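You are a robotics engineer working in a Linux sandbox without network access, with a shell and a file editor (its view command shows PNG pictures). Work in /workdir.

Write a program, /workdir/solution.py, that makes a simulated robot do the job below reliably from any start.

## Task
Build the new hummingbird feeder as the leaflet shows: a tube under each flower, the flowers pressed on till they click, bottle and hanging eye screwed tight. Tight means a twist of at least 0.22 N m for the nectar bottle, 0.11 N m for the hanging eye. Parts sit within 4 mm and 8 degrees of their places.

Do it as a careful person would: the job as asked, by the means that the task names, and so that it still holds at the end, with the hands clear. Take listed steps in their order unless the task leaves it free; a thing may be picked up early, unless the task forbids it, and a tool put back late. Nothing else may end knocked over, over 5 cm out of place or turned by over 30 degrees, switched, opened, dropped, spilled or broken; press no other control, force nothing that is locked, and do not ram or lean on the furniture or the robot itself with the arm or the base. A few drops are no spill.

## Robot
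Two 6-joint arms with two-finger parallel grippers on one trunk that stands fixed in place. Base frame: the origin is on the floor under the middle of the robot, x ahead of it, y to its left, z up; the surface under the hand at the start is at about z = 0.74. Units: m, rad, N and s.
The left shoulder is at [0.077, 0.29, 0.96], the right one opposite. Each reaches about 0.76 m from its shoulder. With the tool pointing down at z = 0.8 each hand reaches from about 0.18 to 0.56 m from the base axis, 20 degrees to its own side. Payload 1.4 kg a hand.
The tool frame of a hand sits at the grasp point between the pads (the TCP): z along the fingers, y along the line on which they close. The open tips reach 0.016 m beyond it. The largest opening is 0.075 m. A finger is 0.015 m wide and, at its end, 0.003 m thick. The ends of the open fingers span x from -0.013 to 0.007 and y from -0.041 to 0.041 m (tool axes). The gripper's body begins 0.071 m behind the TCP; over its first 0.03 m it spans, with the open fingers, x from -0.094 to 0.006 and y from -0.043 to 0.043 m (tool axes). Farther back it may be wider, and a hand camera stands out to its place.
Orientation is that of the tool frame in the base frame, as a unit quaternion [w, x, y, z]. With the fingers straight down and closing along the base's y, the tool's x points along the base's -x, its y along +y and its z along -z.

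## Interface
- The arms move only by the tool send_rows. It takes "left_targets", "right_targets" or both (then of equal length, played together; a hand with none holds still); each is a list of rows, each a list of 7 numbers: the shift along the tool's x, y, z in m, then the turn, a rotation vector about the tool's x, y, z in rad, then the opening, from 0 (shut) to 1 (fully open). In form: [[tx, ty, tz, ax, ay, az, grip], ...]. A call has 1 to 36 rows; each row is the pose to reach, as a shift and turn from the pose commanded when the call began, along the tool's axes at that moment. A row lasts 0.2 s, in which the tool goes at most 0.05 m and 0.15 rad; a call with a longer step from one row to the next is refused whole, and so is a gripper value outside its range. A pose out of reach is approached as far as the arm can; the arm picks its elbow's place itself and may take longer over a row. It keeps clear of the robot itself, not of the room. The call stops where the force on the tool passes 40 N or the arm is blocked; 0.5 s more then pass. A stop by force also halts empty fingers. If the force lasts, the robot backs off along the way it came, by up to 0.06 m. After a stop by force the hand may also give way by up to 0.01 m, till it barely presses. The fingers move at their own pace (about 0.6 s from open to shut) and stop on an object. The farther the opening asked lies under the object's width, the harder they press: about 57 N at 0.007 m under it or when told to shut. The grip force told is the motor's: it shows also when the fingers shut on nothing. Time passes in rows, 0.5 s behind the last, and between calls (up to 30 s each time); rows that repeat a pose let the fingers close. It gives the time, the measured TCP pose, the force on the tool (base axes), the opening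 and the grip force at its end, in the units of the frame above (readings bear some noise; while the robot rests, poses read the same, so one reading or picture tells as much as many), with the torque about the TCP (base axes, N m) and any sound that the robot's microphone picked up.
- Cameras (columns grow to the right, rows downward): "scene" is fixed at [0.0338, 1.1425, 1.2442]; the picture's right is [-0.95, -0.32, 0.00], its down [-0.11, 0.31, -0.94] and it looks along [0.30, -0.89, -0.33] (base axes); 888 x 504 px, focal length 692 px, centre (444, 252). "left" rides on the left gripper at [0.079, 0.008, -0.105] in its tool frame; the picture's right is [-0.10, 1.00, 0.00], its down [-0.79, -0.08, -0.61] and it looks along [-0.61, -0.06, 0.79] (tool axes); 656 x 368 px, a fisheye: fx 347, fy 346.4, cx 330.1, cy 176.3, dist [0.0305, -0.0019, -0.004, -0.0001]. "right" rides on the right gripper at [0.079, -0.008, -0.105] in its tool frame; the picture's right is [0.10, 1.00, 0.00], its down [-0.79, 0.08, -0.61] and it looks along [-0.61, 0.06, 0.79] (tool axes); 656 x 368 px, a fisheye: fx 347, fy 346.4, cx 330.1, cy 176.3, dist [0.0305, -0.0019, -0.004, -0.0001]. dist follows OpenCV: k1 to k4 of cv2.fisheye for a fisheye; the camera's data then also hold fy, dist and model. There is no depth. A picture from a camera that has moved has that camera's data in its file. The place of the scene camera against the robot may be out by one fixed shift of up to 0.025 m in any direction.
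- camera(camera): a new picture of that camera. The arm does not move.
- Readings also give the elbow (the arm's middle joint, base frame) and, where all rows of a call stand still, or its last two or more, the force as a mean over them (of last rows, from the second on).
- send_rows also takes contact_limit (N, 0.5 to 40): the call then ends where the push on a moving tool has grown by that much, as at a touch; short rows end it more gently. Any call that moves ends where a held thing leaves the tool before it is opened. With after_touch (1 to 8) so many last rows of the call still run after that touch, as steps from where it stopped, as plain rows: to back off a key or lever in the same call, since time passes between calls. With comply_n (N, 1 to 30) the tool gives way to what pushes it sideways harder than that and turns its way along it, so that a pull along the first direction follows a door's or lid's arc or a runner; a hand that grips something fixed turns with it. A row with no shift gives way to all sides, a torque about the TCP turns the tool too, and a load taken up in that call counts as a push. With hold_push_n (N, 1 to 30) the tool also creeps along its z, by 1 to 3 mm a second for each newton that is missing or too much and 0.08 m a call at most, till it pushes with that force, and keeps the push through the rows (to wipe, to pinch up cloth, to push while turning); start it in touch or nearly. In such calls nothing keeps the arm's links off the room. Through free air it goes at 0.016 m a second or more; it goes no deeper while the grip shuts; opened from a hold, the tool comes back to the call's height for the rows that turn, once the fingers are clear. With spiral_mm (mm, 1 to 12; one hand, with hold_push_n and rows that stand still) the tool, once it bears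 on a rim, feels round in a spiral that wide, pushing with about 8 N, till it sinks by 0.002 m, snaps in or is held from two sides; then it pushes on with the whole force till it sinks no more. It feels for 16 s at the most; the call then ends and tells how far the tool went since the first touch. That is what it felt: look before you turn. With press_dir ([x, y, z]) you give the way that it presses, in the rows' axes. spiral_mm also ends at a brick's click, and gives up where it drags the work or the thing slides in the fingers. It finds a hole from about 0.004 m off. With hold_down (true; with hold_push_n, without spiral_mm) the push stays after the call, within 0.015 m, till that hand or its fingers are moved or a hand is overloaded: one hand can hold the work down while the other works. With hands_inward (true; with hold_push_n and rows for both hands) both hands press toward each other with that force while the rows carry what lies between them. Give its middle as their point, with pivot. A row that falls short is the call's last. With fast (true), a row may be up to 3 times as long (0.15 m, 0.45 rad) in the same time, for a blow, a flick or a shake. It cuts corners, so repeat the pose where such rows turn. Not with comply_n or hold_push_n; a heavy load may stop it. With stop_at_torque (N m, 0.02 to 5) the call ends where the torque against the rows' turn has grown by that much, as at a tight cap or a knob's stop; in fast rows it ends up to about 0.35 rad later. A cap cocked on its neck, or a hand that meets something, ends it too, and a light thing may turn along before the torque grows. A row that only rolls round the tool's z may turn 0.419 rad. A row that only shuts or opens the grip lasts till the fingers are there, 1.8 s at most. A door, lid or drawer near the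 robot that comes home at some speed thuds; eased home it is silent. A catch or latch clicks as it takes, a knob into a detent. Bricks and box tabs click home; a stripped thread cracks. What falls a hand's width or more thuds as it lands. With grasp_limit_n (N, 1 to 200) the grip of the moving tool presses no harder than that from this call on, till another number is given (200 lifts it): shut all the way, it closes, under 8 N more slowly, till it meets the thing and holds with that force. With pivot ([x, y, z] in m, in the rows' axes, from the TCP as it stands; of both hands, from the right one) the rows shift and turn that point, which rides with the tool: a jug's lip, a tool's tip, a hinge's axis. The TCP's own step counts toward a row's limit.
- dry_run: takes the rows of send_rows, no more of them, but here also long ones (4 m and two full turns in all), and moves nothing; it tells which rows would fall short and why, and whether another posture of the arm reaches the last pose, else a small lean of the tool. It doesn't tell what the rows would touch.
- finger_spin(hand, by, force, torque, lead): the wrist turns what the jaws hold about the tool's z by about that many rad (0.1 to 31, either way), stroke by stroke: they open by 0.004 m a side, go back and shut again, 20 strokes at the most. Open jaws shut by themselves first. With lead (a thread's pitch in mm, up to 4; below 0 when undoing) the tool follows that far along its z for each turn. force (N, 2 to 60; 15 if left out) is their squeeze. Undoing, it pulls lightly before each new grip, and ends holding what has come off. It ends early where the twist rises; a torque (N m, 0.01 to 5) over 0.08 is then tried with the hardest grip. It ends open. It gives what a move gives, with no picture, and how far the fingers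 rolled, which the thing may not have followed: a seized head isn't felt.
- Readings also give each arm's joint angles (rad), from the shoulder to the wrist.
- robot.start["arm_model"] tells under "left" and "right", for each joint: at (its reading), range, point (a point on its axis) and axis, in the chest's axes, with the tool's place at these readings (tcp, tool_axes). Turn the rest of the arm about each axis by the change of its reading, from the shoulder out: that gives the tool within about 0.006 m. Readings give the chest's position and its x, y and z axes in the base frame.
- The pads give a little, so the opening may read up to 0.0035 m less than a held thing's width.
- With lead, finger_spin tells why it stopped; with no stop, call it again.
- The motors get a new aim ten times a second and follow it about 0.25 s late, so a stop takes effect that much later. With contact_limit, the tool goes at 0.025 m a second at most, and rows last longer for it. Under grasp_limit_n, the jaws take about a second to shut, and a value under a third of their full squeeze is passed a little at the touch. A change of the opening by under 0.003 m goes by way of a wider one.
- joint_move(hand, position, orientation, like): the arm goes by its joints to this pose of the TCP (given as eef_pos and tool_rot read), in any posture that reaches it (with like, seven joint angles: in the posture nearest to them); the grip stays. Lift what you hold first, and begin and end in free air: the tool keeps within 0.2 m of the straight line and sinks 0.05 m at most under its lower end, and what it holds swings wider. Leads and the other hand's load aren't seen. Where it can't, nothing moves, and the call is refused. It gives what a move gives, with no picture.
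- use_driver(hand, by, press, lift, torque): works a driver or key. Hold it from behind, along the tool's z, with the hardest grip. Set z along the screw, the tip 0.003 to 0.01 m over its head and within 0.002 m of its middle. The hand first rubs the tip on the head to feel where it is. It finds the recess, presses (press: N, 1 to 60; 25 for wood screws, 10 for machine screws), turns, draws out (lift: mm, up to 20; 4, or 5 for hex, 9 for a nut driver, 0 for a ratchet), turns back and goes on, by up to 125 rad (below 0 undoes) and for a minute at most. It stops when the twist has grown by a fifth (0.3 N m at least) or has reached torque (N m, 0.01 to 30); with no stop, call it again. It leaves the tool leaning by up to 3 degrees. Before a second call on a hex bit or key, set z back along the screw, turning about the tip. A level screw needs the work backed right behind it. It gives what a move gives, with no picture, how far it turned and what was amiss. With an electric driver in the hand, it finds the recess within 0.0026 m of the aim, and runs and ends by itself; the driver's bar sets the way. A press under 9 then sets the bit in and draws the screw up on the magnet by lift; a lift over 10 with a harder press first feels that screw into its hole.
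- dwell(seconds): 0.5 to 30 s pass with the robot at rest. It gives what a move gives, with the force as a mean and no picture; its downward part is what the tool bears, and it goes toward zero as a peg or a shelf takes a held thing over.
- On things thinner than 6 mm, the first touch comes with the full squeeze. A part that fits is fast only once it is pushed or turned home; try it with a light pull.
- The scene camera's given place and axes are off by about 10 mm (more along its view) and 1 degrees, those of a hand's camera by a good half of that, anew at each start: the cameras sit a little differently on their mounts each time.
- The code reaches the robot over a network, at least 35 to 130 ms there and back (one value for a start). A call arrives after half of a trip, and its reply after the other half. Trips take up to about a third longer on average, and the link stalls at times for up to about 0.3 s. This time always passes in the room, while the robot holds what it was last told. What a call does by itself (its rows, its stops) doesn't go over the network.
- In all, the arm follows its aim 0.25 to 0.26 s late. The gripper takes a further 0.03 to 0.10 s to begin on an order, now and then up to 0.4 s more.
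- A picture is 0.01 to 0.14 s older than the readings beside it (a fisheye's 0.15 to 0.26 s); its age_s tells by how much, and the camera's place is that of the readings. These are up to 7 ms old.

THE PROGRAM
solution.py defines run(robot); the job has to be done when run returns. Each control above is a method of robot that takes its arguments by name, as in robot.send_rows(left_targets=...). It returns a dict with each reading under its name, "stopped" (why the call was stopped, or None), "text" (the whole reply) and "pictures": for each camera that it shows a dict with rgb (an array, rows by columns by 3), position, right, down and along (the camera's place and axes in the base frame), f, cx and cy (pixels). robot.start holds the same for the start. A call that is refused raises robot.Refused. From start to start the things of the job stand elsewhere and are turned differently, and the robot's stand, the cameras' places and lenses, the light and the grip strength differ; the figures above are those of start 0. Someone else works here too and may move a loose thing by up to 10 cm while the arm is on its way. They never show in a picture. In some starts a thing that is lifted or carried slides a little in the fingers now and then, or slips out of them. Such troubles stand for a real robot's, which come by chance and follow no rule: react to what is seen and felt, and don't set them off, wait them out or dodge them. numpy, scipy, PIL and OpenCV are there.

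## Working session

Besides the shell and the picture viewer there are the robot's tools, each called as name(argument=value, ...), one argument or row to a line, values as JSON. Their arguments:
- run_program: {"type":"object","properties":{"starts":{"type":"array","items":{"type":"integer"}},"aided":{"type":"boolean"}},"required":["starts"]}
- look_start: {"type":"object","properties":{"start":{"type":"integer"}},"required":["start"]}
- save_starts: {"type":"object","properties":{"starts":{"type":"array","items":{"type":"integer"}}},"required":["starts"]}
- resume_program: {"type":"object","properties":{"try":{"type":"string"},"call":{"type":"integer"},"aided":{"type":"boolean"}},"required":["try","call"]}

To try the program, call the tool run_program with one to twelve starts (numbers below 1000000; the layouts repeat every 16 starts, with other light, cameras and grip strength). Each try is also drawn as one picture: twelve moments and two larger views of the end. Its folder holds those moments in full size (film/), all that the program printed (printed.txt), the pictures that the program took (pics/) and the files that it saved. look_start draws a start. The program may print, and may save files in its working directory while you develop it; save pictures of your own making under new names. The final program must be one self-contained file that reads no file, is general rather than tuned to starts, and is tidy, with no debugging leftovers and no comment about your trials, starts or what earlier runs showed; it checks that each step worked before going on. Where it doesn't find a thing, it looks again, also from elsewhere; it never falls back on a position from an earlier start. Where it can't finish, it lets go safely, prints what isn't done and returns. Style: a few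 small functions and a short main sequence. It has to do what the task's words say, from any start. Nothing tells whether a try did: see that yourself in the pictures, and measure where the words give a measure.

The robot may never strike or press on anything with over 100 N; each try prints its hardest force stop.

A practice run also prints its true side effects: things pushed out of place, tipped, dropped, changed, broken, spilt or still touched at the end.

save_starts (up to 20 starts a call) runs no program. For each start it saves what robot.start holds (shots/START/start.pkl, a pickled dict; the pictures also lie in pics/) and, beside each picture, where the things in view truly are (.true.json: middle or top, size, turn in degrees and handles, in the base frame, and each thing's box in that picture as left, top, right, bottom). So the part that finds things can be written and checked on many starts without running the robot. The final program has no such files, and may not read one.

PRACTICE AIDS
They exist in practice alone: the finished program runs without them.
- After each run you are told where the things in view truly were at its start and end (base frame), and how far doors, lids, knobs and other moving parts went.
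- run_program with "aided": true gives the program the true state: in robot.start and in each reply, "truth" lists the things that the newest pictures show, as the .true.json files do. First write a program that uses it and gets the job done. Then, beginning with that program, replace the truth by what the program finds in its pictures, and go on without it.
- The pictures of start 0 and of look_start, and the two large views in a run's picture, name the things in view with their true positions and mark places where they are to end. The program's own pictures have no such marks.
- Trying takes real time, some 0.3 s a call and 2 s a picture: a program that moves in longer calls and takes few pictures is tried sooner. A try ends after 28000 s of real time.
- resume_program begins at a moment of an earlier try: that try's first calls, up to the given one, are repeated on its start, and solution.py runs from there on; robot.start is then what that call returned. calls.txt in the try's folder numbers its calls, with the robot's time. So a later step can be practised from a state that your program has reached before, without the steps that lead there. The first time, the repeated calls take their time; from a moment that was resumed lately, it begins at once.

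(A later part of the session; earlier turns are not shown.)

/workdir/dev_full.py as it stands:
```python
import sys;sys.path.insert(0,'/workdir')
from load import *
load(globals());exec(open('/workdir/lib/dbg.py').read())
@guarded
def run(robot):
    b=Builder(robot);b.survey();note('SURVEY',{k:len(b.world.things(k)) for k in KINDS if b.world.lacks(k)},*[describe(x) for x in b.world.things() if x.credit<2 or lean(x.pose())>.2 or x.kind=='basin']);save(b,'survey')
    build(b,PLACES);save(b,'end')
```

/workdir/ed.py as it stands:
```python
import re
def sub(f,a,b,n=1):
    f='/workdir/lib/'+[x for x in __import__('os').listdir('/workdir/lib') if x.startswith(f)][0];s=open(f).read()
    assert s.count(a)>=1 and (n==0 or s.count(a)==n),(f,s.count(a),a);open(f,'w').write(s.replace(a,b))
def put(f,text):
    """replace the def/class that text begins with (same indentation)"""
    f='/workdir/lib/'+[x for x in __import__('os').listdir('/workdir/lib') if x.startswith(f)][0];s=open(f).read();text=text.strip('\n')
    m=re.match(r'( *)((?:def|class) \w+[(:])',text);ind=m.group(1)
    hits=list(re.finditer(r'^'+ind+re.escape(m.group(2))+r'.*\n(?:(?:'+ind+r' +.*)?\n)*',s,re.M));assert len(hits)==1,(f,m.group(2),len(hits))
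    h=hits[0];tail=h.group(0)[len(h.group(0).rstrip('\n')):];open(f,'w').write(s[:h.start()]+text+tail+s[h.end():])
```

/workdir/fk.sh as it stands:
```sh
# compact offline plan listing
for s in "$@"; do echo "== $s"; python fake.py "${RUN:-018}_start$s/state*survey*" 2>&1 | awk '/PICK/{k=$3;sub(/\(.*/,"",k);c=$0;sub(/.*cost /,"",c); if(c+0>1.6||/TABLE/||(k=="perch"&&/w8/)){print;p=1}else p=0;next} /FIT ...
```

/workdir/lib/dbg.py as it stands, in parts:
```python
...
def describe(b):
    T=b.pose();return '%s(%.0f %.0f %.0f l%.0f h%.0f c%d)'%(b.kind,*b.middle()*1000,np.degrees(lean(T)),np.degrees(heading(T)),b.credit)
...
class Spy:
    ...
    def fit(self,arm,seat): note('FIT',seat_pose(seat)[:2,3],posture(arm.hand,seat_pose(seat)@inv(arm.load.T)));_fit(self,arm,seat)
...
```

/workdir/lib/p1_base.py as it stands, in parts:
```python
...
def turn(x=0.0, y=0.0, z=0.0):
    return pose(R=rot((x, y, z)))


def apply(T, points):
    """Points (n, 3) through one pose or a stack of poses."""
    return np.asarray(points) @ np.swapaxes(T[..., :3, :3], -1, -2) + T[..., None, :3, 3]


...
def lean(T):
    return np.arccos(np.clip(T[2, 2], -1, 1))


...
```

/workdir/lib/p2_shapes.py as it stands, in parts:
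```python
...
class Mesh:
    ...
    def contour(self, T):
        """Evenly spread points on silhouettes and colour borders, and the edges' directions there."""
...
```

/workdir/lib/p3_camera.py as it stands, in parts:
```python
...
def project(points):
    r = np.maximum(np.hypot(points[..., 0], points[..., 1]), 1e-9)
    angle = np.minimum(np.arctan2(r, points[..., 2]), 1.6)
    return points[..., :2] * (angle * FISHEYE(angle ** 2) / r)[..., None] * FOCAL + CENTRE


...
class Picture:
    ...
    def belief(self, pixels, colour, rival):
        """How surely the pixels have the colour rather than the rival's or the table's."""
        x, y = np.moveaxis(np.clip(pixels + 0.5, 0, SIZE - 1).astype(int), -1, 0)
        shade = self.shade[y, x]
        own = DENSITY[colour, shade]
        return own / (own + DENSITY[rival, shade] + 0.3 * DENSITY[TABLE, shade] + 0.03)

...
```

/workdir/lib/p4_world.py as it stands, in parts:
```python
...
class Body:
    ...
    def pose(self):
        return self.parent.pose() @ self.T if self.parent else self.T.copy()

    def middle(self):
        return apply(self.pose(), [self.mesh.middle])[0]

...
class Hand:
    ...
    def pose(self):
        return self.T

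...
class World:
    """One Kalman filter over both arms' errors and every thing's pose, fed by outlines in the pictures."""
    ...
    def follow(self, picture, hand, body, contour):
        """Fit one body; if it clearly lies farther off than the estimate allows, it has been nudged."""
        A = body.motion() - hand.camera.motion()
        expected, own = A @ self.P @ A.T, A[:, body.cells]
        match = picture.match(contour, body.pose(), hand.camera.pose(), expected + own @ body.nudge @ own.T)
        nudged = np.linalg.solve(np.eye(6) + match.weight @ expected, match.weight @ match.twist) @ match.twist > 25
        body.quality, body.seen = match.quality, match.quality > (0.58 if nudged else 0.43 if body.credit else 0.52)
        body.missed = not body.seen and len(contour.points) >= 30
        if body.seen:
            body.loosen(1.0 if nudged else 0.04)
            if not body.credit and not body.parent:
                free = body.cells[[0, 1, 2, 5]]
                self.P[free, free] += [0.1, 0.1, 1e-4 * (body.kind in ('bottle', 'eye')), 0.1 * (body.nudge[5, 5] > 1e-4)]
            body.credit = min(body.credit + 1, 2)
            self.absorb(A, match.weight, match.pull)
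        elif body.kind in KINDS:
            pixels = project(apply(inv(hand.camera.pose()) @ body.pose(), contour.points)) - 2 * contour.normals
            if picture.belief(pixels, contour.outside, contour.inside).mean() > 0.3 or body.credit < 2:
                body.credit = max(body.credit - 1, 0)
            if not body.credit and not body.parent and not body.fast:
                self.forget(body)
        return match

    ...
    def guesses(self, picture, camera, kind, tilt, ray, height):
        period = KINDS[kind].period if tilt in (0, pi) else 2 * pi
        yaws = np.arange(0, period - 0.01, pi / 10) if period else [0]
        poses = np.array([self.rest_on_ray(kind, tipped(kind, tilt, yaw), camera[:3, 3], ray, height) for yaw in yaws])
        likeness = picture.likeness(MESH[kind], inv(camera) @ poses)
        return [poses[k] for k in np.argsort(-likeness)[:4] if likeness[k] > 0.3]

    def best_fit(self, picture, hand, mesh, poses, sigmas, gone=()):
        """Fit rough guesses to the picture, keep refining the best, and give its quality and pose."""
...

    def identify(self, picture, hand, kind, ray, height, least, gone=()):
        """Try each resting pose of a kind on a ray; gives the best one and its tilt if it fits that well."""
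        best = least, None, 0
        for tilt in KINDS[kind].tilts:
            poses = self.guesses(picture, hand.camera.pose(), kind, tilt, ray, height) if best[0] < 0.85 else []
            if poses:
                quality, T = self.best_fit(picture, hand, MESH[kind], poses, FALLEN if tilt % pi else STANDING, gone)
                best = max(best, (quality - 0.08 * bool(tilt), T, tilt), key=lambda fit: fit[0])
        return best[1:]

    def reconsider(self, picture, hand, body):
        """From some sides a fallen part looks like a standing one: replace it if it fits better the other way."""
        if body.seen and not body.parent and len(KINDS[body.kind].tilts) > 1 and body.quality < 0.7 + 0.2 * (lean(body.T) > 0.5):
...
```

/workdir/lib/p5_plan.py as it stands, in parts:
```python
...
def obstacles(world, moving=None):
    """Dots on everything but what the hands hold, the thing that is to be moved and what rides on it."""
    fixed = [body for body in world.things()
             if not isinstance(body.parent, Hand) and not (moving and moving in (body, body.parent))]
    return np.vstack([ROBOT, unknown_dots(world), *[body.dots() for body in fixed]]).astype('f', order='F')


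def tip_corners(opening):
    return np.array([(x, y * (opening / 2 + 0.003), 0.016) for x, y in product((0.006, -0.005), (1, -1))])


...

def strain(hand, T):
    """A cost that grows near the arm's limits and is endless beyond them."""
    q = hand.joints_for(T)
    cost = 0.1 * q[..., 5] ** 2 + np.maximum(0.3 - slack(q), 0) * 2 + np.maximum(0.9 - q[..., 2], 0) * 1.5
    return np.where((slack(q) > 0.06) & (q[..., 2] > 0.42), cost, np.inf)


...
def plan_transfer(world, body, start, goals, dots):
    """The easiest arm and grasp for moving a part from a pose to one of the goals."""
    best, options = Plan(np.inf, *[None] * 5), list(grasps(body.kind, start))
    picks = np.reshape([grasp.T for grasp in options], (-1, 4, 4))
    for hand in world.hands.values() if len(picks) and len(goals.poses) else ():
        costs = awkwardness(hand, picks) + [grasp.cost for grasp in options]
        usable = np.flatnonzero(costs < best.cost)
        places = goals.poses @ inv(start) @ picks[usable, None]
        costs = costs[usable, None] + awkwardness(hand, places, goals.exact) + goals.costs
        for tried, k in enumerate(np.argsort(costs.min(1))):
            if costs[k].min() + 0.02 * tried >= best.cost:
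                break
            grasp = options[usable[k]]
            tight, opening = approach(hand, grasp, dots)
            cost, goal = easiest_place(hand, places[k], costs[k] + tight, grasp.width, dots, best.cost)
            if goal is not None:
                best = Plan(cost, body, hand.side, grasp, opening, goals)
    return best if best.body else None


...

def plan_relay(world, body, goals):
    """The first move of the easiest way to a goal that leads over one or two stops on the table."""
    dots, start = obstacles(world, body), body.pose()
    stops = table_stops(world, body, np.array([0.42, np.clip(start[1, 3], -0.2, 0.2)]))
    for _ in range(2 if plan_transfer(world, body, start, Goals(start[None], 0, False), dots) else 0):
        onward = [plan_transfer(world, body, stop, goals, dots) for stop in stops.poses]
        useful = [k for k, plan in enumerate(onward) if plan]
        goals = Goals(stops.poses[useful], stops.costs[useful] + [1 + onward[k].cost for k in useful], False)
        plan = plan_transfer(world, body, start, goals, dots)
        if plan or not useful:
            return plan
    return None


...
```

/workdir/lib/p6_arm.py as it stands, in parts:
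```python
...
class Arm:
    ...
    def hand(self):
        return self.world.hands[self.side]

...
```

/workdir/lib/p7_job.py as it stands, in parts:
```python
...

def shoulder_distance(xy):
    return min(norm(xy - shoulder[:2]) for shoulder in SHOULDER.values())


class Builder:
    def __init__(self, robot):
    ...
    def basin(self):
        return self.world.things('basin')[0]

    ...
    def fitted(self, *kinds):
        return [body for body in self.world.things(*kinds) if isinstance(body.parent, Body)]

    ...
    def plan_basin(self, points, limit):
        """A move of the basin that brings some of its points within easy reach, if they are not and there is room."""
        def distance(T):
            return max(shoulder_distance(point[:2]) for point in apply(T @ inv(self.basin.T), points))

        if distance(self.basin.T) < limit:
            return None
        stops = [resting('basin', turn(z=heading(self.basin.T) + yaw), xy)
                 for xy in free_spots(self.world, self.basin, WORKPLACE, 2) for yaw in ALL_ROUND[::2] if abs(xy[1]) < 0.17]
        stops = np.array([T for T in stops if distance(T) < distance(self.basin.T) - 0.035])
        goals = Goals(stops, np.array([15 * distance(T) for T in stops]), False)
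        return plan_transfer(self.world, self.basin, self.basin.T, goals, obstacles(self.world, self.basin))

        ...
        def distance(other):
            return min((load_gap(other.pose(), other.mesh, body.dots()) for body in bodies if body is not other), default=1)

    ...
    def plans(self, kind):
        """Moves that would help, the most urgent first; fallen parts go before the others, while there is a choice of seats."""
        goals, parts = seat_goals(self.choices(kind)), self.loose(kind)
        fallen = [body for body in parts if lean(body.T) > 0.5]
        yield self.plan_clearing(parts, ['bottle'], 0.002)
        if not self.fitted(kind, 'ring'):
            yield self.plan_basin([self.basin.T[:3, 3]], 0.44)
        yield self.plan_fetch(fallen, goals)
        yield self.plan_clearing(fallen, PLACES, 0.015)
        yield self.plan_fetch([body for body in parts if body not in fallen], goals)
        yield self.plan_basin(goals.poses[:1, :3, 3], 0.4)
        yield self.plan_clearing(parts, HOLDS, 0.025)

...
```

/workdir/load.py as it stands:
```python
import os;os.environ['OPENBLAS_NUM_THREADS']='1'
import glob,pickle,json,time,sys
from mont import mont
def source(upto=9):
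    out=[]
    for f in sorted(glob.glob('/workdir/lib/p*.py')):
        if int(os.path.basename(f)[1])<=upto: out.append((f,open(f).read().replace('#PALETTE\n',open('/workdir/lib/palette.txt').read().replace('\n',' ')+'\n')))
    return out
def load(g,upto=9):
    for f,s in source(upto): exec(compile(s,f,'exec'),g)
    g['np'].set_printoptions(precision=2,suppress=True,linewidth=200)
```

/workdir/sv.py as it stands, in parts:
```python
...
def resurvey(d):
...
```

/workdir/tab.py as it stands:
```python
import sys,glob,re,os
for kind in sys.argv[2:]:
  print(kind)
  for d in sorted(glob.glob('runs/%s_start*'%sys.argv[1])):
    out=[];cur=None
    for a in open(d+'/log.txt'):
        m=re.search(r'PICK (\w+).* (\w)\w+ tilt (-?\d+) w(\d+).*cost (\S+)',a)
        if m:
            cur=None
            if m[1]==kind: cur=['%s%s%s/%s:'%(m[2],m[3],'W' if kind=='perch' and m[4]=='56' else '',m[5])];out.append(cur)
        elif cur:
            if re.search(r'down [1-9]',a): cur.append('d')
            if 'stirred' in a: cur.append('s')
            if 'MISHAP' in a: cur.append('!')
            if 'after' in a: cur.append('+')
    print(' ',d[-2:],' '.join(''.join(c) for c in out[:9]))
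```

View /workdir/v/m.png

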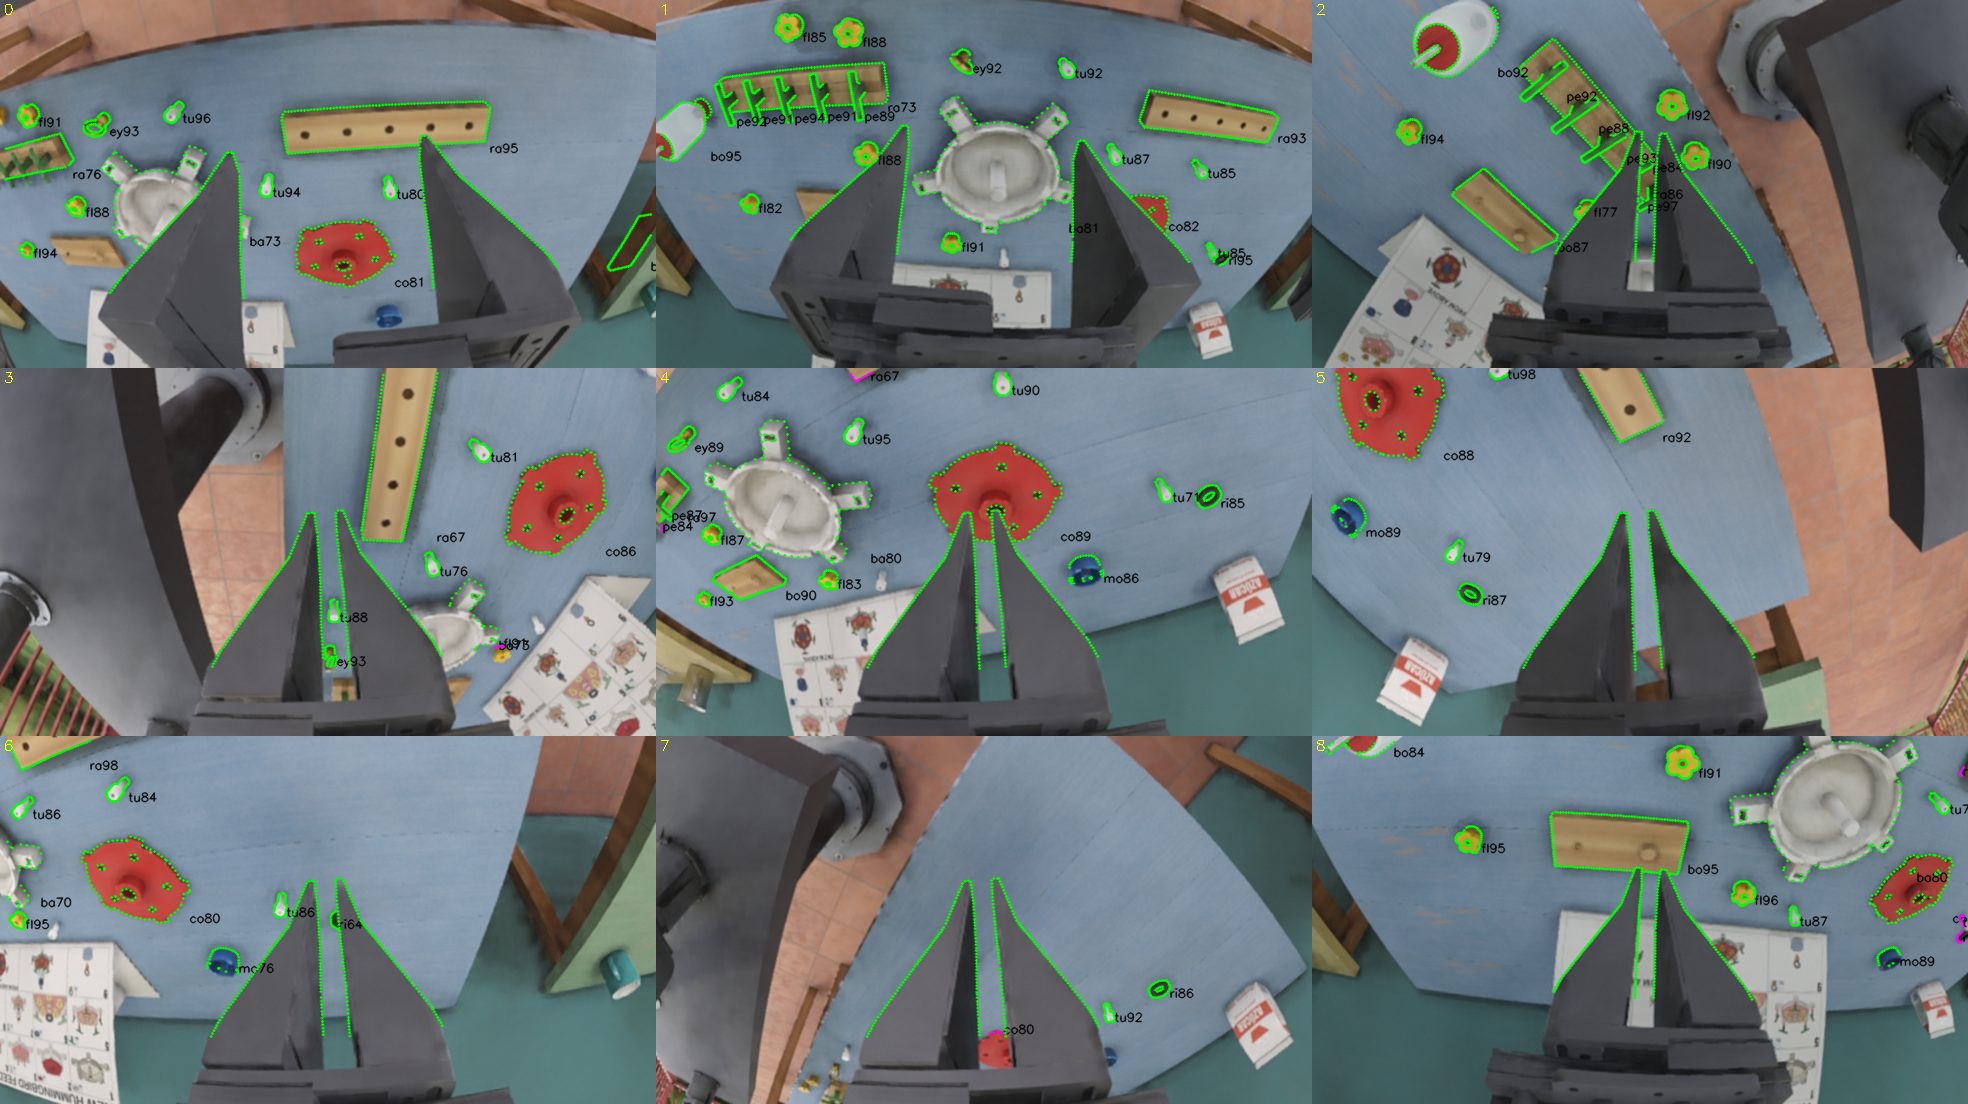

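```bash
cd /workdir && python - <<'E'
from ed import *
sub('p4','''            pixels = project(apply(inv(hand.camera.pose()) @ body.pose(), contour.points)) - 2 * contour.normals
            if picture.belief(pixels, contour.outside, contour.inside).mean() > 0.3 or body.credit < 2:
''','''            points = apply(inv(hand.camera.pose()) @ body.pose(), contour.points)
            gone = picture.belief(project(points) - 2 * contour.normals, contour.outside, contour.inside).mean() > 0.3
            if (gone and norm(points[0]) < 0.33 + 3 * body.mesh.radius) or body.credit < 2:
''')
put('p5','''
def grasps(kind, T, shortfalls=(0,)):
    """Tool poses that hold a part at pose T, or fall a little short of its middle; the pads close as level as the floor demands."""
    floor = max(apply(T, MESH[kind].corners)[:, 2].min(), TABLE_Z)
    for (height, directions, width, cost), short in product(HOLDS[kind], shortfalls):
        point, width = apply(T, [[0, 0, height * MM]])[0], width * MM
        slope = np.clip((point[2] - floor - 0.008) / (width / 2 + 0.012), 0.2, 0.55)
        for x, y, z in np.c_[np.cos(directions), np.sin(directions)] @ T[:3, :2].T:
            if abs(z) < slope and short < 0.007 + 0.17 * width:
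                steep = TILTS > (0.7 if short else -pi)
                tools = at(*point) @ turn(z=np.arctan2(-x, y)) @ at(x=-short) @ turn(x=np.arcsin(z)) @ APPROACHES[steep]
                tools[:, 2, 3] += np.maximum(floor + 0.001 - apply(tools, tip_corners(width + 0.012))[..., 2].min(1), 0)
                yield from (Grasp(tool, width, tilt, cost + 2 * abs(z) + 150 * short) for tool, tilt in zip(tools, TILTS[steep]))
''')
sub('p5','''    best, options = Plan(np.inf, *[None] * 5), list(grasps(body.kind, start))
''','''    far = shoulder_distance(start[:2, 3]) > 0.62 and not goals.exact
    best, options = Plan(np.inf, *[None] * 5), list(grasps(body.kind, start, (0, 0.006, 0.011) if far else (0,)))
''')
sub('p7','''def shoulder_distance(xy):
    return min(norm(xy - shoulder[:2]) for shoulder in SHOULDER.values())


''','')
sub('p5','''def strain(hand, T):''','''def shoulder_distance(xy):
    return min(norm(xy - shoulder[:2]) for shoulder in SHOULDER.values())


def strain(hand, T):''')
sub('p5','''def plan_relay(world, body, goals):''','''def within_grasp(world, body):
    return bool(plan_transfer(world, body, body.pose(), Goals(body.pose()[None], 0, False), obstacles(world, body)))


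def plan_relay(world, body, goals):''')
sub('p5',"range(2 if plan_transfer(world, body, start, Goals(start[None], 0, False), dots) else 0)","range(2 * within_grasp(world, body))")
sub('p7','''        if not self.fitted(kind, 'ring'):
            yield self.plan_basin([self.basin.T[:3, 3]], 0.44)
''','''        if not self.fitted(kind, 'ring'):
            yield self.plan_basin([self.basin.T[:3, 3]], 0.5 if self.fitted('cover') else 0.45)
''')
sub('p7','''        yield self.plan_basin(goals.poses[:1, :3, 3], 0.4)
''','''        if any(within_grasp(self.world, body) for body in parts):
            yield self.plan_basin(goals.poses[:1, :3, 3], 0.4)
''')
sub('p7',"distance(self.basin.T) - 0.035]","distance(self.basin.T) - 0.05]")
E
python sv.py 018 32 33 34 35 36 38 & python sv.py 018 39 40 41 42 43 45; wait; (sh fk.sh 35 36 42 32 33 34 > /tmp/a &  sh fk.sh 38 39 40 41 43 45 >/tmp/b; wait; cat /tmp/a /tmp/b)
```

```text
32 4s {} rack(371 195 749 l0 h-0 c2) board(534 -312 745 l0 h35 c2) rack(359 -355 749 l0 h-0 c2) tube(269 8 747 l86 h-87 c1)
33 3s {} rack(322 -202 749 l0 h2 c2) rack(371 296 749 l0 h-0 c2) board(570 -224 745 l0 h-0 c2)
34 4s {} rack(373 242 749 l0 h2 c2) rack(346 -351 749 l0 h2 c2) board(580 -264 745 l0 h-15 c2) bottle(608 -94 767 l90 h84 c2) tube(474 155 746 l83 h63 c1) tube(254 -193 747 l84 h-95 c1)
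35 5s {} rack(419 346 749 l0 h-0 c2) rack(422 -209 749 l0 h-1 c2) board(619 -176 745 l0 h180 c2)
36 4s {} rack(422 146 749 l0 h-0 c2) board(621 -374 745 l0 h-0 c2) rack(419 -441 749 l0 h-5 c2)
38 10s {} rack(321 295 749 l0 h0 c2) rack(310 -260 749 l0 h-3 c2) board(521 -224 745 l0 h-0 c2) bottle(606 -188 796 l41 h4 c2)
39 6s {'tube': 4} rack(369 196 749 l0 h0 c2) rack(363 -329 749 l0 h-3 c2) board(515 -290 745 l0 h-1 c2)
40 7s {'eye': 0} board(438 -215 745 l0 h17 c2) rack(269 296 749 l0 h0 c2) rack(283 -227 749 l0 h9 c2)
41 5s {'eye': 0} rack(320 296 749 l0 h-0 c2) rack(287 -248 749 l0 h-13 c2) board(512 -206 745 l0 h-13 c2)
42 4s {} rack(371 145 749 l0 h180 c2) rack(365 -405 749 l0 h3 c2) board(570 -375 745 l0 h-0 c2) tube(650 298 748 l76 h53 c1)
43 4s {} bottle(347 -216 766 l89 h-177 c2) rack(301 -437 749 l0 h2 c2) board(466 -362 745 l0 h176 c2) tube(281 -58 746 l83 h-99 c2) rack(271 146 749 l0 h-0 c2)
45 4s {} rack(321 195 749 l0 h0 c2) bottle(350 -360 806 l38 h-150 c2) rack(310 -371 749 l0 h-179 c2) board(432 -353 745 l0 h32 c2)
== 35
151 t2 PICK flower(407 -365 749 l0 h75 c2) right tilt 49 w30 o49 cost 2.7 
157 t2 FIT [543.6 123.1] right tilt 49 r636 q3 0.88 q5 -0.2 q6 -0.2
165 t2 PICK flower(693 88 749 l0 h54 c2) left tilt 49 w30 o49 cost 4.8 
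172 t4 FIT [582.3 78.8] left tilt 49 r561 q3 1.63 q5 0.0 q6 -0.0
209 t4 PICK perch(423 -209 765 l0 h89 c2) left tilt 42 w56 o75 cost 1.7 
216 t4 FIT [443.3 127.7] left tilt 42 r415 q3 2.25 q5 0.1 q6 0.1
224 t4 PICK perch(423 -162 765 l0 h89 c2) left tilt 35 w8 o27 cost 2.0 
230 t4 FIT [555.7 175.6] left tilt 35 r506 q3 1.64 q5 -0.0 q6 -0.1
238 t4 PICK perch(422 -255 765 l0 h89 c2) right tilt 14 w56 o75 cost 7.1 TO TABLE
245 t5 SET [500.0 -120.0] lean 0 right tilt 14 r473 q3 1.13 q5 0.1 q6 0.4
382 t6 PICK eye(713 -249 760 l0 h97 c2) right tilt 49 w28 o47 cost 2.8 
389 t6 FIT [532.5 74.4] right tilt 49 r596 q3 0.94 q5 0.1 q6 0.0
505 t6 END missing {}
== 36
80 t1 PICK tube(654 -44 756 l0 h-1 c2) right tilt 42 w14 o33 cost 2.0 
87 t1 FIT [536.4 -124.9] right tilt 42 r502 q3 1.86 q5 0.2 q6 0.2
95 t1 PICK tube(715 123 756 l0 h-0 c2) left tilt 52 w14 o33 cost 3.6 
102 t3 FIT [508.5 -176.6] left tilt 52 r648 q3 1.25 q5 0.3 q6 0.2
167 t4 PICK flower(757 -448 749 l0 h85 c2) right tilt 52 w30 o49 cost 6.0 TO TABLE
173 t5 SET [445.0 -255.0] lean 0 right tilt 52 r370 q3 2.65 q5 0.0 q6 0.1
343 t7 PICK moat(769 204 753 l0 h1 c2) left tilt 49 w52 o70 cost 2.8 
350 t7 FIT [486.9 -131.5] left tilt 49 r601 q3 1.34 q5 0.1 q6 0.1
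472 t7 END missing {}
== 42
36 t1 PICK tube(650 298 748 l76 h53 c2) left tilt 42 w14 o33 cost 6.8 TO TABLE
42 t7 SET [442.1 196.3] lean 90 left tilt 28 r403 q3 1.82 q5 -0.5 q6 -1.3
48 t7 PICK tube(450 210 746 l90 h60 c2) left tilt -35 w14 o33 cost 3.5 
54 t13 FIT [436.3 -119.6] left tilt 55 r555 q3 1.56 q5 -0.7 q6 -0.6
339 t17 PICK moat(766 159 753 l0 h-6 c2) left tilt 56 w52 o70 cost 4.8 TO TABLE
346 t18 SET [450.0 55.0] lean 0 left tilt 56 r447 q3 2.37 q5 -0.1 q6 -0.0
480 t19 END missing {}
== 32
460 t5 END missing {}
== 33
108 t2 PICK basin(505 -6 773 l0 h-2 c2) left tilt 21 w18 o37 cost 6.2 TO TABLE
114 t2 SET [375.0 40.0] lean 0 left tilt 21 r405 q3 1.85 q5 -0.0 q6 -0.1
474 t6 END missing {}
== 34
36 t1 PICK tube(254 -193 747 l84 h-95 c2) right tilt 42 w14 o33 cost 2.6 
43 t1 FIT [462.0 -47.6] right tilt -42 r474 q3 1.02 q5 0.7 q6 -1.3
51 t1 PICK tube(474 155 746 l83 h63 c2) left tilt 0 w14 o33 cost 3.7 TO TABLE
58 t6 SET [442.8 201.0] lean 83 left tilt -0 r402 q3 1.82 q5 -0.1 q6 1.7
64 t6 PICK tube(450 215 746 l83 h63 c2) left tilt -35 w14 o33 cost 2.9 
70 t6 FIT [459.2 11.1] left tilt 48 r484 q3 1.96 q5 -0.6 q6 -0.5
107 t6 PICK tube(401 245 756 l0 h-0 c2) left tilt 35 w14 o33 cost 1.8 
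114 t6 FIT [551.0 -13.9] left tilt 35 r578 q3 1.24 q5 0.0 q6 0.1
122 t6 PICK basin(501 -16 773 l0 h3 c2) left tilt 21 w18 o37 cost 6.7 TO TABLE
128 t6 SET [395.0 -15.0] lean 0 left tilt 21 r457 q3 1.63 q5 -0.1 q6 -0.0
163 t7 PICK flower(281 -346 749 l0 h104 c2) right tilt 0 w31 o50 cost 1.7 
169 t7 FIT [412.7 -61.8] right tilt -0 r425 q3 1.15 q5 -0.0 q6 0.1
177 t7 PICK flower(510 -487 749 l0 h58 c2) right tilt 14 w30 o49 cost 1.9 
183 t8 FIT [408.2 33.2] right tilt 14 r479 q3 1.21 q5 -0.0 q6 -0.0
289 t9 PICK bottle(608 -94 767 l90 h84 c2) right tilt -14 w56 o75 cost 4.6 TO TABLE
295 t10 SET [462.6 -266.8] lean 90 right tilt -14 r421 q3 1.98 q5 -0.2 q6 1.8
301 t10 PICK bottle(470 -200 767 l90 h84 c2) right tilt -14 w56 o75 cost 2.8 TO TABLE
307 t11 SET [445.0 -210.0] lean 0 right tilt 76 r388 q3 2.49 q5 1.0 q6 0.5
506 t13 END missing {}
== 38
251 t3 PICK ring(236 388 743 l0 h-4 c2) left tilt -14 w36 o55 cost 2.1 
258 t3 FIT [460.4 49.6] left tilt -14 r472 q3 1.02 q5 0.2 q6 -1.2
266 t3 PICK bottle(606 -188 796 l41 h4 c2) right tilt 21 w56 o75 cost 2.7 TO TABLE
273 t4 SET [420.0 -355.0] lean 0 right tilt 62 r356 q3 2.76 q5 0.5 q6 0.3
487 t6 END missing {}
== 39
137 t2 HOPELESS tube no tube is to be seen
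138 t2 END missing {'tube': np.int64(1), 'flower': 5, 'perch': 5, 'ring': 1, 'bottle': 1, 'moat': 1, 'eye': 1}
== 40
92 t3 PICK tube(217 249 756 l0 h2 c2) left tilt -14 w14 o33 cost 1.8 
98 t3 FIT [370.7 -8.7] left tilt -14 r438 q3 1.03 q5 -0.2 q6 1.0
149 t5 PICK flower(191 -23 749 l0 h87 c2) left tilt -21 w31 o50 cost 2.4 
156 t5 FIT [312.7 0.3] left tilt -21 r393 q3 1.29 q5 -0.3 q6 0.9
164 t5 PICK flower(206 -183 749 l0 h42 c2) right tilt -14 w31 o44 cost 4.3 
171 t8 FIT [397.3 43.7] right tilt -14 r482 q3 1.01 q5 -0.2 q6 1.4
390 t11 HOPELESS eye no eye is to be seen
391 t11 END missing {'eye': 1}
== 41
398 t6 HOPELESS eye no eye is to be seen
399 t6 END missing {'eye': 1}
== 43
36 t1 PICK flower(253 -62 749 l0 h74 c2) right tilt -7 w30 o49 cost 0.6 TO TABLE
43 t1 SET [380.0 -300.0] lean 0 right tilt -7 r320 q3 1.75 q5 -0.0 q6 -0.1
49 t1 PICK tube(281 -58 746 l83 h-99 c2) right tilt 42 w14 o33 cost 3.2 
55 t1 FIT [447.2 -71.1] right tilt -41 r450 q3 1.03 q5 -0.7 q6 1.2
274 t5 PICK basin(422 -115 773 l0 h60 c2) right tilt 7 w18 o37 cost 0.1 TO TABLE
281 t5 SET [400.0 -40.0] lean 0 right tilt 7 r426 q3 1.40 q5 -0.0 q6 0.1
287 t5 PICK bottle(347 -216 766 l89 h-177 c2) right tilt 21 w56 o75 cost 3.1 TO TABLE
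293 t7 SET [295.0 -190.0] lean 0 right tilt -68 r256 q3 2.25 q5 -1.1 q6 0.9
492 t9 END missing {}
== 45
179 t3 PICK bottle(350 -360 806 l38 h-150 c2) right tilt 35 w56 o75 cost 0.7 TO TABLE
185 t3 SET [510.0 -250.0] lean 0 right tilt -3 r453 q3 1.02 q5 -0.1 q6 1.0
470 t6 END missing {}
```

```bash
cd /workdir && cat > d3.py <<'E'
from sv import *
K=sys.argv[2];XY=np.array(list(map(float,sys.argv[3:5])))/1000
_f=World.follow
def f(self,p,h,b,c):
    m=_f(self,p,h,b,c)
    if b.kind==K and norm(b.T[:2,3]-XY)<.04: print('   follow',describe(b),'q%.2f/%.2f'%(m.quality,m.strict_quality),b.seen,len(c.points),'d%.2f'%norm(b.middle()-h.camera.pose()[:3,3]))
    return m
World.follow=f
_b=World.best_fit
def bf(self,p,h,mesh,poses,*a):
    q,T=_b(self,p,h,mesh,poses,*a)
    if mesh is MESH[K] and norm(poses[0][:2,3]-XY)<.04: print('   fit lean %.0f q%.2f'%(np.degrees(lean(poses[0])),q))
    return q,T
World.best_fit=bf
_o=World.observe
def o(self,h,*a): print('view',h.side);_o(self,h,*a)
World.observe=o
resurvey('/workdir/runs/%s_start%s'%(os.environ.get('RUN','018'),sys.argv[1]))
E
python d3.py 32 tube 269 8; python d3.py 34 tube 474 155;python d3.py 42 tube 645 290
```

```text
view left
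view right
view right
view left
   fit lean 0 q0.70
   fit lean 82 q0.65
   fit lean 180 q0.39
   follow tube(268 28 756 l0 h3 c1) q0.72/0.70 True 31 d0.39
view left
view left
view left
view left
   follow tube(268 29 756 l0 h3 c2) q0.68/0.68 True 24 d0.62
   fit lean 0 q0.70
   fit lean 82 q0.85
   fit lean 180 q0.41
   follow tube(269 7 747 l86 h-87 c1) q0.85/0.85 True 18 d0.64
view right
view right
view right
view right
view left
   fit lean 0 q0.88
   follow tube(467 138 756 l0 h3 c1) q0.88/0.88 True 30 d0.39
view right
   follow tube(468 138 756 l0 h3 c2) q0.77/0.77 True 24 d0.57
view right
view left
   follow tube(469 139 756 l0 h3 c2) q0.82/0.82 True 33 d0.38
view left
   follow tube(468 139 756 l0 h3 c2) q0.90/0.90 True 34 d0.34
view left
   follow tube(468 139 756 l0 h3 c2) q0.97/0.97 True 18 d0.35
view left
   follow tube(468 139 756 l0 h3 c2) q0.84/0.84 True 34 d0.41
view left
view right
view right
view right
   follow tube(468 139 756 l0 h3 c2) q0.76/0.76 True 31 d0.47
view right
   follow tube(468 139 756 l0 h3 c2) q0.64/0.64 True 26 d0.54
   fit lean 0 q0.64
   fit lean 82 q0.79
   fit lean 180 q0.29
   follow tube(474 155 746 l83 h63 c1) q0.79/0.79 True 23 d0.56
view left
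view right
   fit lean 0 q0.86
   follow tube(643 286 756 l0 h-2 c1) q0.86/0.86 True 19 d0.74
view right
view left
   fit lean 0 q0.00
   fit lean 82 q0.00
   fit lean 180 q0.00
view left
   follow tube(640 282 756 l0 h-2 c2) q0.72/0.72 True 33 d0.44
view left
   follow tube(640 281 756 l0 h-2 c2) q0.80/0.80 True 31 d0.45
view left
   follow tube(639 281 756 l0 h-2 c2) q0.86/0.86 True 30 d0.43
view left
   follow tube(638 281 756 l0 h-2 c2) q0.92/0.92 True 24 d0.58
view right
view right
view right
   follow tube(638 280 756 l0 h-2 c2) q0.56/0.56 True 22 d0.64
   fit lean 0 q0.58
   fit lean 82 q0.72
   fit lean 180 q0.37
   follow tube(650 298 748 l76 h53 c1) q0.73/0.73 True 17 d0.66
view right
```

```bash
cd /workdir && python - <<'E'
from ed import *
put('p4','''
    def identify(self, picture, hand, kind, ray, height, least, gone=()):
        """The best resting pose of a kind on a ray and its tilt, if it fits that well; from afar, standing is given more credit."""
        best, camera = (least, None, 0), hand.camera.pose()
        for tilt in KINDS[kind].tilts:
            poses = self.guesses(picture, camera, kind, tilt, ray, height) if best[0] < 0.85 else []
            if poses:
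                quality, T = self.best_fit(picture, hand, MESH[kind], poses, FALLEN if tilt % pi else STANDING, gone)
                handicap = max(0.08, 0.008 * norm((poses[0] - camera)[:3, 3]) / MESH[kind].radius) * bool(tilt)
                best = max(best, (quality - handicap, T, tilt), key=lambda fit: fit[0])
        return best[1:]
''')
E
python sv.py 018 32 33 34 35 36 38 & python sv.py 018 39 40 41 42 43 45; wait; cp dev_full.py solution.py
```

```text
32 4s {} rack(371 195 749 l0 h-0 c2) board(534 -312 745 l0 h35 c2) rack(359 -355 749 l0 h-0 c2)
33 3s {} rack(322 -202 749 l0 h2 c2) rack(371 296 749 l0 h-0 c2) board(570 -224 745 l0 h-0 c2)
34 5s {} rack(373 242 749 l0 h2 c2) rack(345 -351 749 l0 h2 c2) board(580 -264 745 l0 h-15 c2) bottle(608 -94 767 l90 h84 c2)
35 6s {} rack(419 346 749 l0 h-0 c2) rack(422 -209 749 l0 h-1 c2) board(619 -176 745 l0 h180 c2)
36 5s {} rack(422 146 749 l0 h-0 c2) board(621 -374 745 l0 h-0 c2) rack(419 -441 749 l0 h-5 c2)
38 10s {} rack(321 295 749 l0 h0 c2) rack(308 -303 749 l0 h-3 c2) board(521 -224 745 l0 h-0 c2) bottle(606 -188 796 l41 h3 c2)
39 7s {'tube': 4} rack(369 196 749 l0 h0 c2) rack(363 -329 749 l0 h-3 c2) board(515 -290 745 l0 h-1 c2)
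40 7s {'eye': 0} board(438 -215 745 l0 h17 c2) rack(269 296 749 l0 h0 c2) rack(283 -227 749 l0 h9 c2)
41 5s {'eye': 0} rack(320 296 749 l0 h-0 c2) rack(287 -248 749 l0 h167 c2) board(512 -206 745 l0 h167 c2)
42 5s {} rack(371 145 749 l0 h180 c2) rack(365 -405 749 l0 h3 c2) board(570 -375 745 l0 h-0 c2)
43 5s {} bottle(347 -216 766 l89 h-177 c2) rack(301 -437 749 l0 h2 c2) board(466 -362 745 l0 h176 c2) tube(281 -58 746 l83 h-99 c2) rack(271 146 749 l0 h-0 c2)
45 5s {} rack(321 195 749 l0 h0 c2) bottle(350 -360 806 l38 h-150 c2) rack(310 -371 749 l0 h-179 c2) board(432 -353 745 l0 h32 c2)
```

```bash
cd /workdir && sed 's/^@guarded/G.cap=900\n@guarded/' dev_full.py > solution.py
```

```text
(no output)
```

run_program(
  starts=[32,33,36,45],
  aided=true,
)

```text
start 32: the program ran to its end; ended at 1348 s after 901 calls; force stops 0; side effects: none; picture: runs/021_start32/film.png
truly, at the start (base frame, m): feeder basin middle [0.439, -0.072, 0.773], turned 168.0 degrees; feeder cover middle [0.691, 0.164, 0.751], turned 6.0 degrees; feed tube middle [0.37, 0.402, 0.756], turned 128.0 degrees; feeder perch middle [0.36, -0.263, 0.765], turned -90.0 degrees; feed tube middle [0.281, 0.132, 0.756], turned 107.0 degrees; feeder perch middle [0.36, -0.309, 0.765], turned -90.0 degrees; feed tube middle [0.269, 0.03, 0.756], turned 160.0 degrees; feeder perch middle [0.36, -0.355, 0.765], turned -90.0 degrees; feed tube middle [0.335, 0.379, 0.756], turned -86.0 degrees; feeder perch middle [0.36, -0.401, 0.765], turned -90.0 degrees; feed tube middle [0.314, 0.22, 0.756], turned 134.0 degrees; feeder perch middle [0.36, -0.447, 0.765], turned -90.0 degrees; seal ring middle [0.461, 0.369, 0.743], turned 110.0 degrees; ant moat middle [0.664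, 0.349, 0.753], turned -36.0 degrees; feeder flower middle [0.423, -0.361, 0.75], turned -154.0 degrees; feeder flower middle [0.425, -0.425, 0.75], turned -89.0 degrees
truly, at the end (base frame, m): feeder basin middle [0.438, -0.072, 0.773], turned 166.0 degrees; feeder cover middle [0.442, -0.061, 0.779], turned -50.0 degrees; feeder perch middle [0.527, -0.119, 0.767], turned 148.0 degrees; feeder perch middle [0.519, 0.002, 0.767], turned 40.0 degrees; feeder perch middle [0.336, -0.072, 0.767], turned 4.0 degrees; feeder perch middle [0.4, 0.031, 0.767], turned 113.0 degrees; feeder perch middle [0.414, -0.166, 0.767], turned 76.0 degrees; seal ring middle [0.44, -0.064, 0.793], turned 87.0 degrees; ant moat middle [0.664, 0.349, 0.753], turned -36.0 degrees; feeder flower middle [0.428, -0.112, 0.783], turned -112.0 degrees; feeder flower middle [0.42, -0.017, 0.783], turned -53.0 degrees; feeder flower middle [0.389, -0.067, 0.783], turned -41.0 degrees; feeder flower middle [0.482, -0.089, 0.783], turned 34.0 degrees; feeder flower middle [0.477, -0.031, 0.783], turned 162.0 degrees; nectar bottle middle [0.44, -0.064, 0.864], turned 121.0 degrees; hanging eye middle [0.512, -0.369, 0.761], turned 43.0 degrees

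start 33: the program ran to its end; ended at 1363 s after 901 calls; force stops 0; side effects: none; picture: runs/021_start33/film.png
truly, at the start (base frame, m): feeder basin middle [0.511, -0.006, 0.773], turned -92.0 degrees; feeder cover middle [0.623, 0.323, 0.751], turned 153.0 degrees; feed tube middle [0.378, 0.1, 0.756], turned -114.0 degrees; feeder perch middle [0.318, -0.11, 0.765], turned -88.0 degrees; feed tube middle [0.45, 0.185, 0.756], turned -119.0 degrees; feeder perch middle [0.319, -0.156, 0.765], turned -88.0 degrees; feed tube middle [0.364, 0.143, 0.756], turned 53.0 degrees; feeder perch middle [0.321, -0.202, 0.765], turned -88.0 degrees; feed tube middle [0.387, 0.458, 0.756], turned -46.0 degrees; feeder perch middle [0.322, -0.248, 0.765], turned -88.0 degrees; feed tube middle [0.358, 0.044, 0.756], turned -11.0 degrees; feeder perch middle [0.323, -0.294, 0.765], turned -88.0 degrees; seal ring middle [0.296, 0.318, 0.743], turned 3.0 degrees; ant moat middle [0.463, 0.459, 0.753], turned -146.0 degrees; feeder flower middle [0.511, 0.154, 0.75], turned 84.0 degrees; feeder flower middle [0.431, -0.44, 0.75], turned -133.0 degrees
truly, at the end (base frame, m): feeder basin middle [0.367, 0.053, 0.773], turned -94.0 degrees; feeder cover middle [0.357, 0.056, 0.779], turned 51.0 degrees; feeder perch middle [0.28, 0.121, 0.767], turned -40.0 degrees; feeder perch middle [0.385, -0.047, 0.767], turned -76.0 degrees; feeder perch middle [0.271, -0.001, 0.767], turned -148.0 degrees; feeder perch middle [0.463, 0.045, 0.767], turned 175.0 degrees; feeder perch middle [0.4, 0.149, 0.767], turned 66.0 degrees; seal ring middle [0.36, 0.054, 0.793], turned -77.0 degrees; ant moat middle [0.463, 0.459, 0.753], turned -146.0 degrees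; feeder flower middle [0.378, 0.1, 0.783], turned 28.0 degrees; feeder flower middle [0.318, 0.026, 0.783], turned -52.0 degrees; feeder flower middle [0.322, 0.085, 0.783], turned -124.0 degrees; feeder flower middle [0.41, 0.05, 0.783], turned -153.0 degrees; feeder flower middle [0.373, 0.005, 0.783], turned -66.0 degrees; nectar bottle middle [0.36, 0.053, 0.864], turned 72.0 degrees; hanging eye middle [0.42, -0.195, 0.761], turned -130.0 degrees

start 36: the program ran to its end; ended at 1421 s after 901 calls; force stops 2, the hardest at 40 N; side effects: hf perch2 is still touched; picture: runs/021_start36/film.png
truly, at the start (base frame, m): feeder basin middle [0.493, -0.132, 0.773], turned -82.0 degrees; feeder cover middle [0.573, 0.111, 0.751], turned 106.0 degrees; feed tube middle [0.718, 0.262, 0.756], turned -76.0 degrees; feeder perch middle [0.426, -0.351, 0.765], turned -95.0 degrees; feed tube middle [0.714, 0.122, 0.756], turned 144.0 degrees; feeder perch middle [0.422, -0.396, 0.765], turned -95.0 degrees; feed tube middle [0.351, 0.166, 0.756], turned 141.0 degrees; feeder perch middle [0.418, -0.442, 0.765], turned -95.0 degrees; feed tube middle [0.653, -0.045, 0.756], turned -177.0 degrees; feeder perch middle [0.414, -0.488, 0.765], turned -95.0 degrees; feed tube middle [0.339, -0.134, 0.756], turned 2.0 degrees; feeder perch middle [0.409, -0.534, 0.765], turned -95.0 degrees; seal ring middle [0.702, 0.351, 0.743], turned -156.0 degrees; ant moat middle [0.768, 0.203, 0.753], turned -172.0 degrees; feeder flower middle [0.701, -0.281, 0.75], turned 141.0 degrees; feeder flower middle [0.755, -0.449, 0.75], turned 103.0 degrees
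truly, at the end (base frame, m): feeder basin middle [0.493, -0.132, 0.773], turned -82.0 degrees; feeder cover middle [0.481, -0.131, 0.779], turned 62.0 degrees; feed tube middle [0.448, -0.168, 0.767], turned -128.0 degrees; feeder perch middle [0.429, -0.351, 0.765], turned -95.0 degrees; feed tube middle [0.505, -0.179, 0.767], turned 100.0 degrees; feeder perch middle [0.504, -0.033, 0.789], turned 79.0 degrees; feed tube middle [0.534, -0.127, 0.767], turned 90.0 degrees; feeder perch middle [0.53, -0.226, 0.767], turned -65.0 degrees; feed tube middle [0.494, -0.084, 0.767], turned -146.0 degrees; feeder perch middle [0.394, -0.083, 0.767], turned -28.0 degrees; feed tube middle [0.44, -0.109, 0.767], turned -41.0 degrees; feeder perch middle [0.409, -0.204, 0.767], turned 44.0 degrees; seal ring middle [0.702, 0.351, 0.743], turned -156.0 degrees; ant moat middle [0.768, 0.203, 0.753], turned -172.0 degrees; feeder flower middle [0.493, -0.084, 0.783], turned -156.0 degrees; feeder flower middle [0.448, -0.168, 0.783], turned 146.0 degrees

start 45: the program ran to its end; ended at 1374 s after 901 calls; force stops 0; side effects: none; picture: runs/021_start45/film.png
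truly, at the start (base frame, m): feeder basin middle [0.405, -0.075, 0.773], turned -89.0 degrees; feeder cover middle [0.535, 0.175, 0.751], turned -89.0 degrees; feed tube middle [0.456, 0.297, 0.756], turned -166.0 degrees; feeder perch middle [0.308, -0.278, 0.765], turned -89.0 degrees; feed tube middle [0.331, 0.339, 0.756], turned 46.0 degrees; feeder perch middle [0.309, -0.324, 0.765], turned -89.0 degrees; feed tube middle [0.563, 0.325, 0.756], turned 87.0 degrees; feeder perch middle [0.309, -0.371, 0.765], turned -90.0 degrees; feed tube middle [0.422, 0.23, 0.756], turned 54.0 degrees; feeder perch middle [0.311, -0.416, 0.765], turned -89.0 degrees; feed tube middle [0.249, 0.106, 0.756], turned -28.0 degrees; feeder perch middle [0.312, -0.462, 0.765], turned -89.0 degrees; seal ring middle [0.261, 0.375, 0.743], turned -33.0 degrees; ant moat middle [0.372, 0.399, 0.753], turned 111.0 degrees; feeder flower middle [0.246, -0.02, 0.75], turned 115.0 degrees; feeder flower middle [0.567, -0.239, 0.75], turned 96.0 degrees
truly, at the end (base frame, m): feeder basin middle [0.406, -0.084, 0.773], turned -96.0 degrees; feeder cover middle [0.399, -0.086, 0.779], turned -167.0 degrees; feeder perch middle [0.42, -0.185, 0.767], turned -78.0 degrees; feeder perch middle [0.321, -0.014, 0.767], turned -42.0 degrees; feeder perch middle [0.441, 0.012, 0.767], turned 66.0 degrees; feeder perch middle [0.502, -0.093, 0.767], turned -6.0 degrees; feeder perch middle [0.309, -0.136, 0.767], turned 30.0 degrees; seal ring middle [0.399, -0.083, 0.793], turned -175.0 degrees; ant moat middle [0.372, 0.399, 0.753], turned 111.0 degrees; feeder flower middle [0.409, -0.131, 0.783], turned 57.0 degrees; feeder flower middle [0.448, -0.087, 0.783], turned 57.0 degrees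; feeder flower middle [0.418, -0.036, 0.783], turned -15.0 degrees; feeder flower middle [0.361, -0.049, 0.783], turned 178.0 degrees; feeder flower middle [0.355, -0.108, 0.783], turned 90.0 degrees; nectar bottle middle [0.399, -0.083, 0.864], turned 151.0 degrees; hanging eye middle [0.39, -0.224, 0.761], turned 53.0 degrees
```

```bash
cd /workdir; for s in 32 33 36 45; do echo == $s; grep -E "MISHAP|HOPE|END|CRASH|Error|SURVEY|cpu" runs/021_start$s/log.txt | cut -c1-150; done; python tab.py 021 cover tube flower perch ring bottle moat eye
```

```text
== 32
30 t53 SURVEY {} basin(441 -65 773 l0 h42 c2)
380 t550 MISHAP the flower did not go in
901 t1348 CRASH Traceback (most recent call last):
RuntimeError: call cap
901 t1348 cpu 51
== 33
31 t55 SURVEY {} basin(505 -6 773 l0 h-2 c2)
46 t81 MISHAP stopped in row 12 (left hand): the held thing left the tool; the commanded pose is now the measured one
55 t95 MISHAP the cover does not show where it was
495 t724 MISHAP the flower did not go in
901 t1363 CRASH Traceback (most recent call last):
RuntimeError: call cap
901 t1363 cpu 51
== 36
31 t56 SURVEY {} basin(487 -132 773 l0 h8 c2) perch(410 -533 765 l0 h84 c1)
57 t100 MISHAP stopped in row 5 (left hand): the force on the tool passed its limit at 40 N (the readings are from after the stop); the commanded pose
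269 t432 MISHAP the tube did not go in
388 t632 MISHAP the tube does not show where it was
413 t677 MISHAP stopped in row 5 (left hand): the force on the tool passed its limit at 40 N (the readings are from after the stop); the commanded pos
423 t691 MISHAP the tube does not show where it was
708 t1123 MISHAP the fingers did not get round the flower
901 t1421 CRASH Traceback (most recent call last):
RuntimeError: call cap
901 t1421 cpu 56
== 45
30 t54 SURVEY {} basin(399 -76 773 l0 h0 c2) bottle(351 -360 806 l38 h-149 c2)
313 t468 MISHAP the flower does not show where it was
901 t1374 CRASH Traceback (most recent call last):
RuntimeError: call cap
901 t1374 cpu 50
cover
  32 l42/1.5:d+
  33 l28/0.4:! l28/0.4:! l21/0.3:d+
  36 l28/0.5:!+ l35/0.8:d+
  45 l14/0.2:d+
tube
  32 l7/0.0:d+ r7/0.0:d+ r7/0.0:d+ l21/0.3:d+ l28/0.5:d+
  33 r7/0.0:d+ l14/0.1:d+ r21/0.3:d+ l21/0.3:d+ l35/0.6:dsdsd+
  36 r7/0.0:d+ r21/0.2:d+ l42/1.5:dsdsdsdsdsdsdsds!dsdsdsdsdsdsd+ r42/1.8:! l42/1.9:!+ l49/2.4:! r42/2.8:d+ l49/3.2:d+
  45 l7/0.0:d+ l7/0.0:d+ r7/0.0:dsd+ l7/0.0:d+ l21/0.4:d+
flower
  32 r7/0.0:dsdsd+ r7/0.1:dsd+ r7/0.2:dsdsdsdsdsdsdsds!dsdsd+ r21/0.4:d+ r35/1.0:dsdsd+
  33 r7/0.1:dsdsd+ r7/0.1:dsdsd+ r7/0.1:d+ l7/0.1:dsdsdsdsdsdsdsds!dsdsdsdsdsdsd+ r35/0.9:d+
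  36 r7/0.0:dsdsdsd+ r7/0.1:dsdsdsdsdsdsd+ r14/0.1:dsd+ r42/1.4:d+ r52/6.1:! r52/7.2: r7/0.0:dsdsd+
  45 r7/0.0:d+ r14/0.2:dsdsdsdsd+ r21/0.3:! r14/0.2:dsdsd+ r35/0.8:dsd+ r7/1.0:dsd+
perch
  32 r7W/0.3:dsdsdsd+ r7W/0.3:d+ r7W/0.4:dsdsdsd+ r21W/0.5:dsdsdsd+ r28W/0.6:dsd+
  33 l7W/0.0:d+ l21W/0.2:d+ r7W/0.2:d+ r21W/0.4:d+ r28W/0.6:dsd+
  36 r7W/0.2:d+ r7W/0.3:d+ r14W/0.4:d+ r14W/0.4:ds
  45 r7W/0.1:dsd+ r14W/0.2:d+ r14W/0.2:dsdsdsdsd+ r7W/0.4:dsd+ r0W/0.6:dsdsdsd+
ring
  32 l21/0.5:d+
  33 l7/0.5:d+
  36 
  45 l14/0.5:d+
bottle
  32 r14/0.1:+++++++++
  33 r14/0.1:+++++++
  36 
  45 r42/0.7: r7/0.0:+++++++++++
moat
  32 l35/0.4:
  33 
  36 
  45 l21/0.1:
eye
  32 
  33 
  36 
  45 
```

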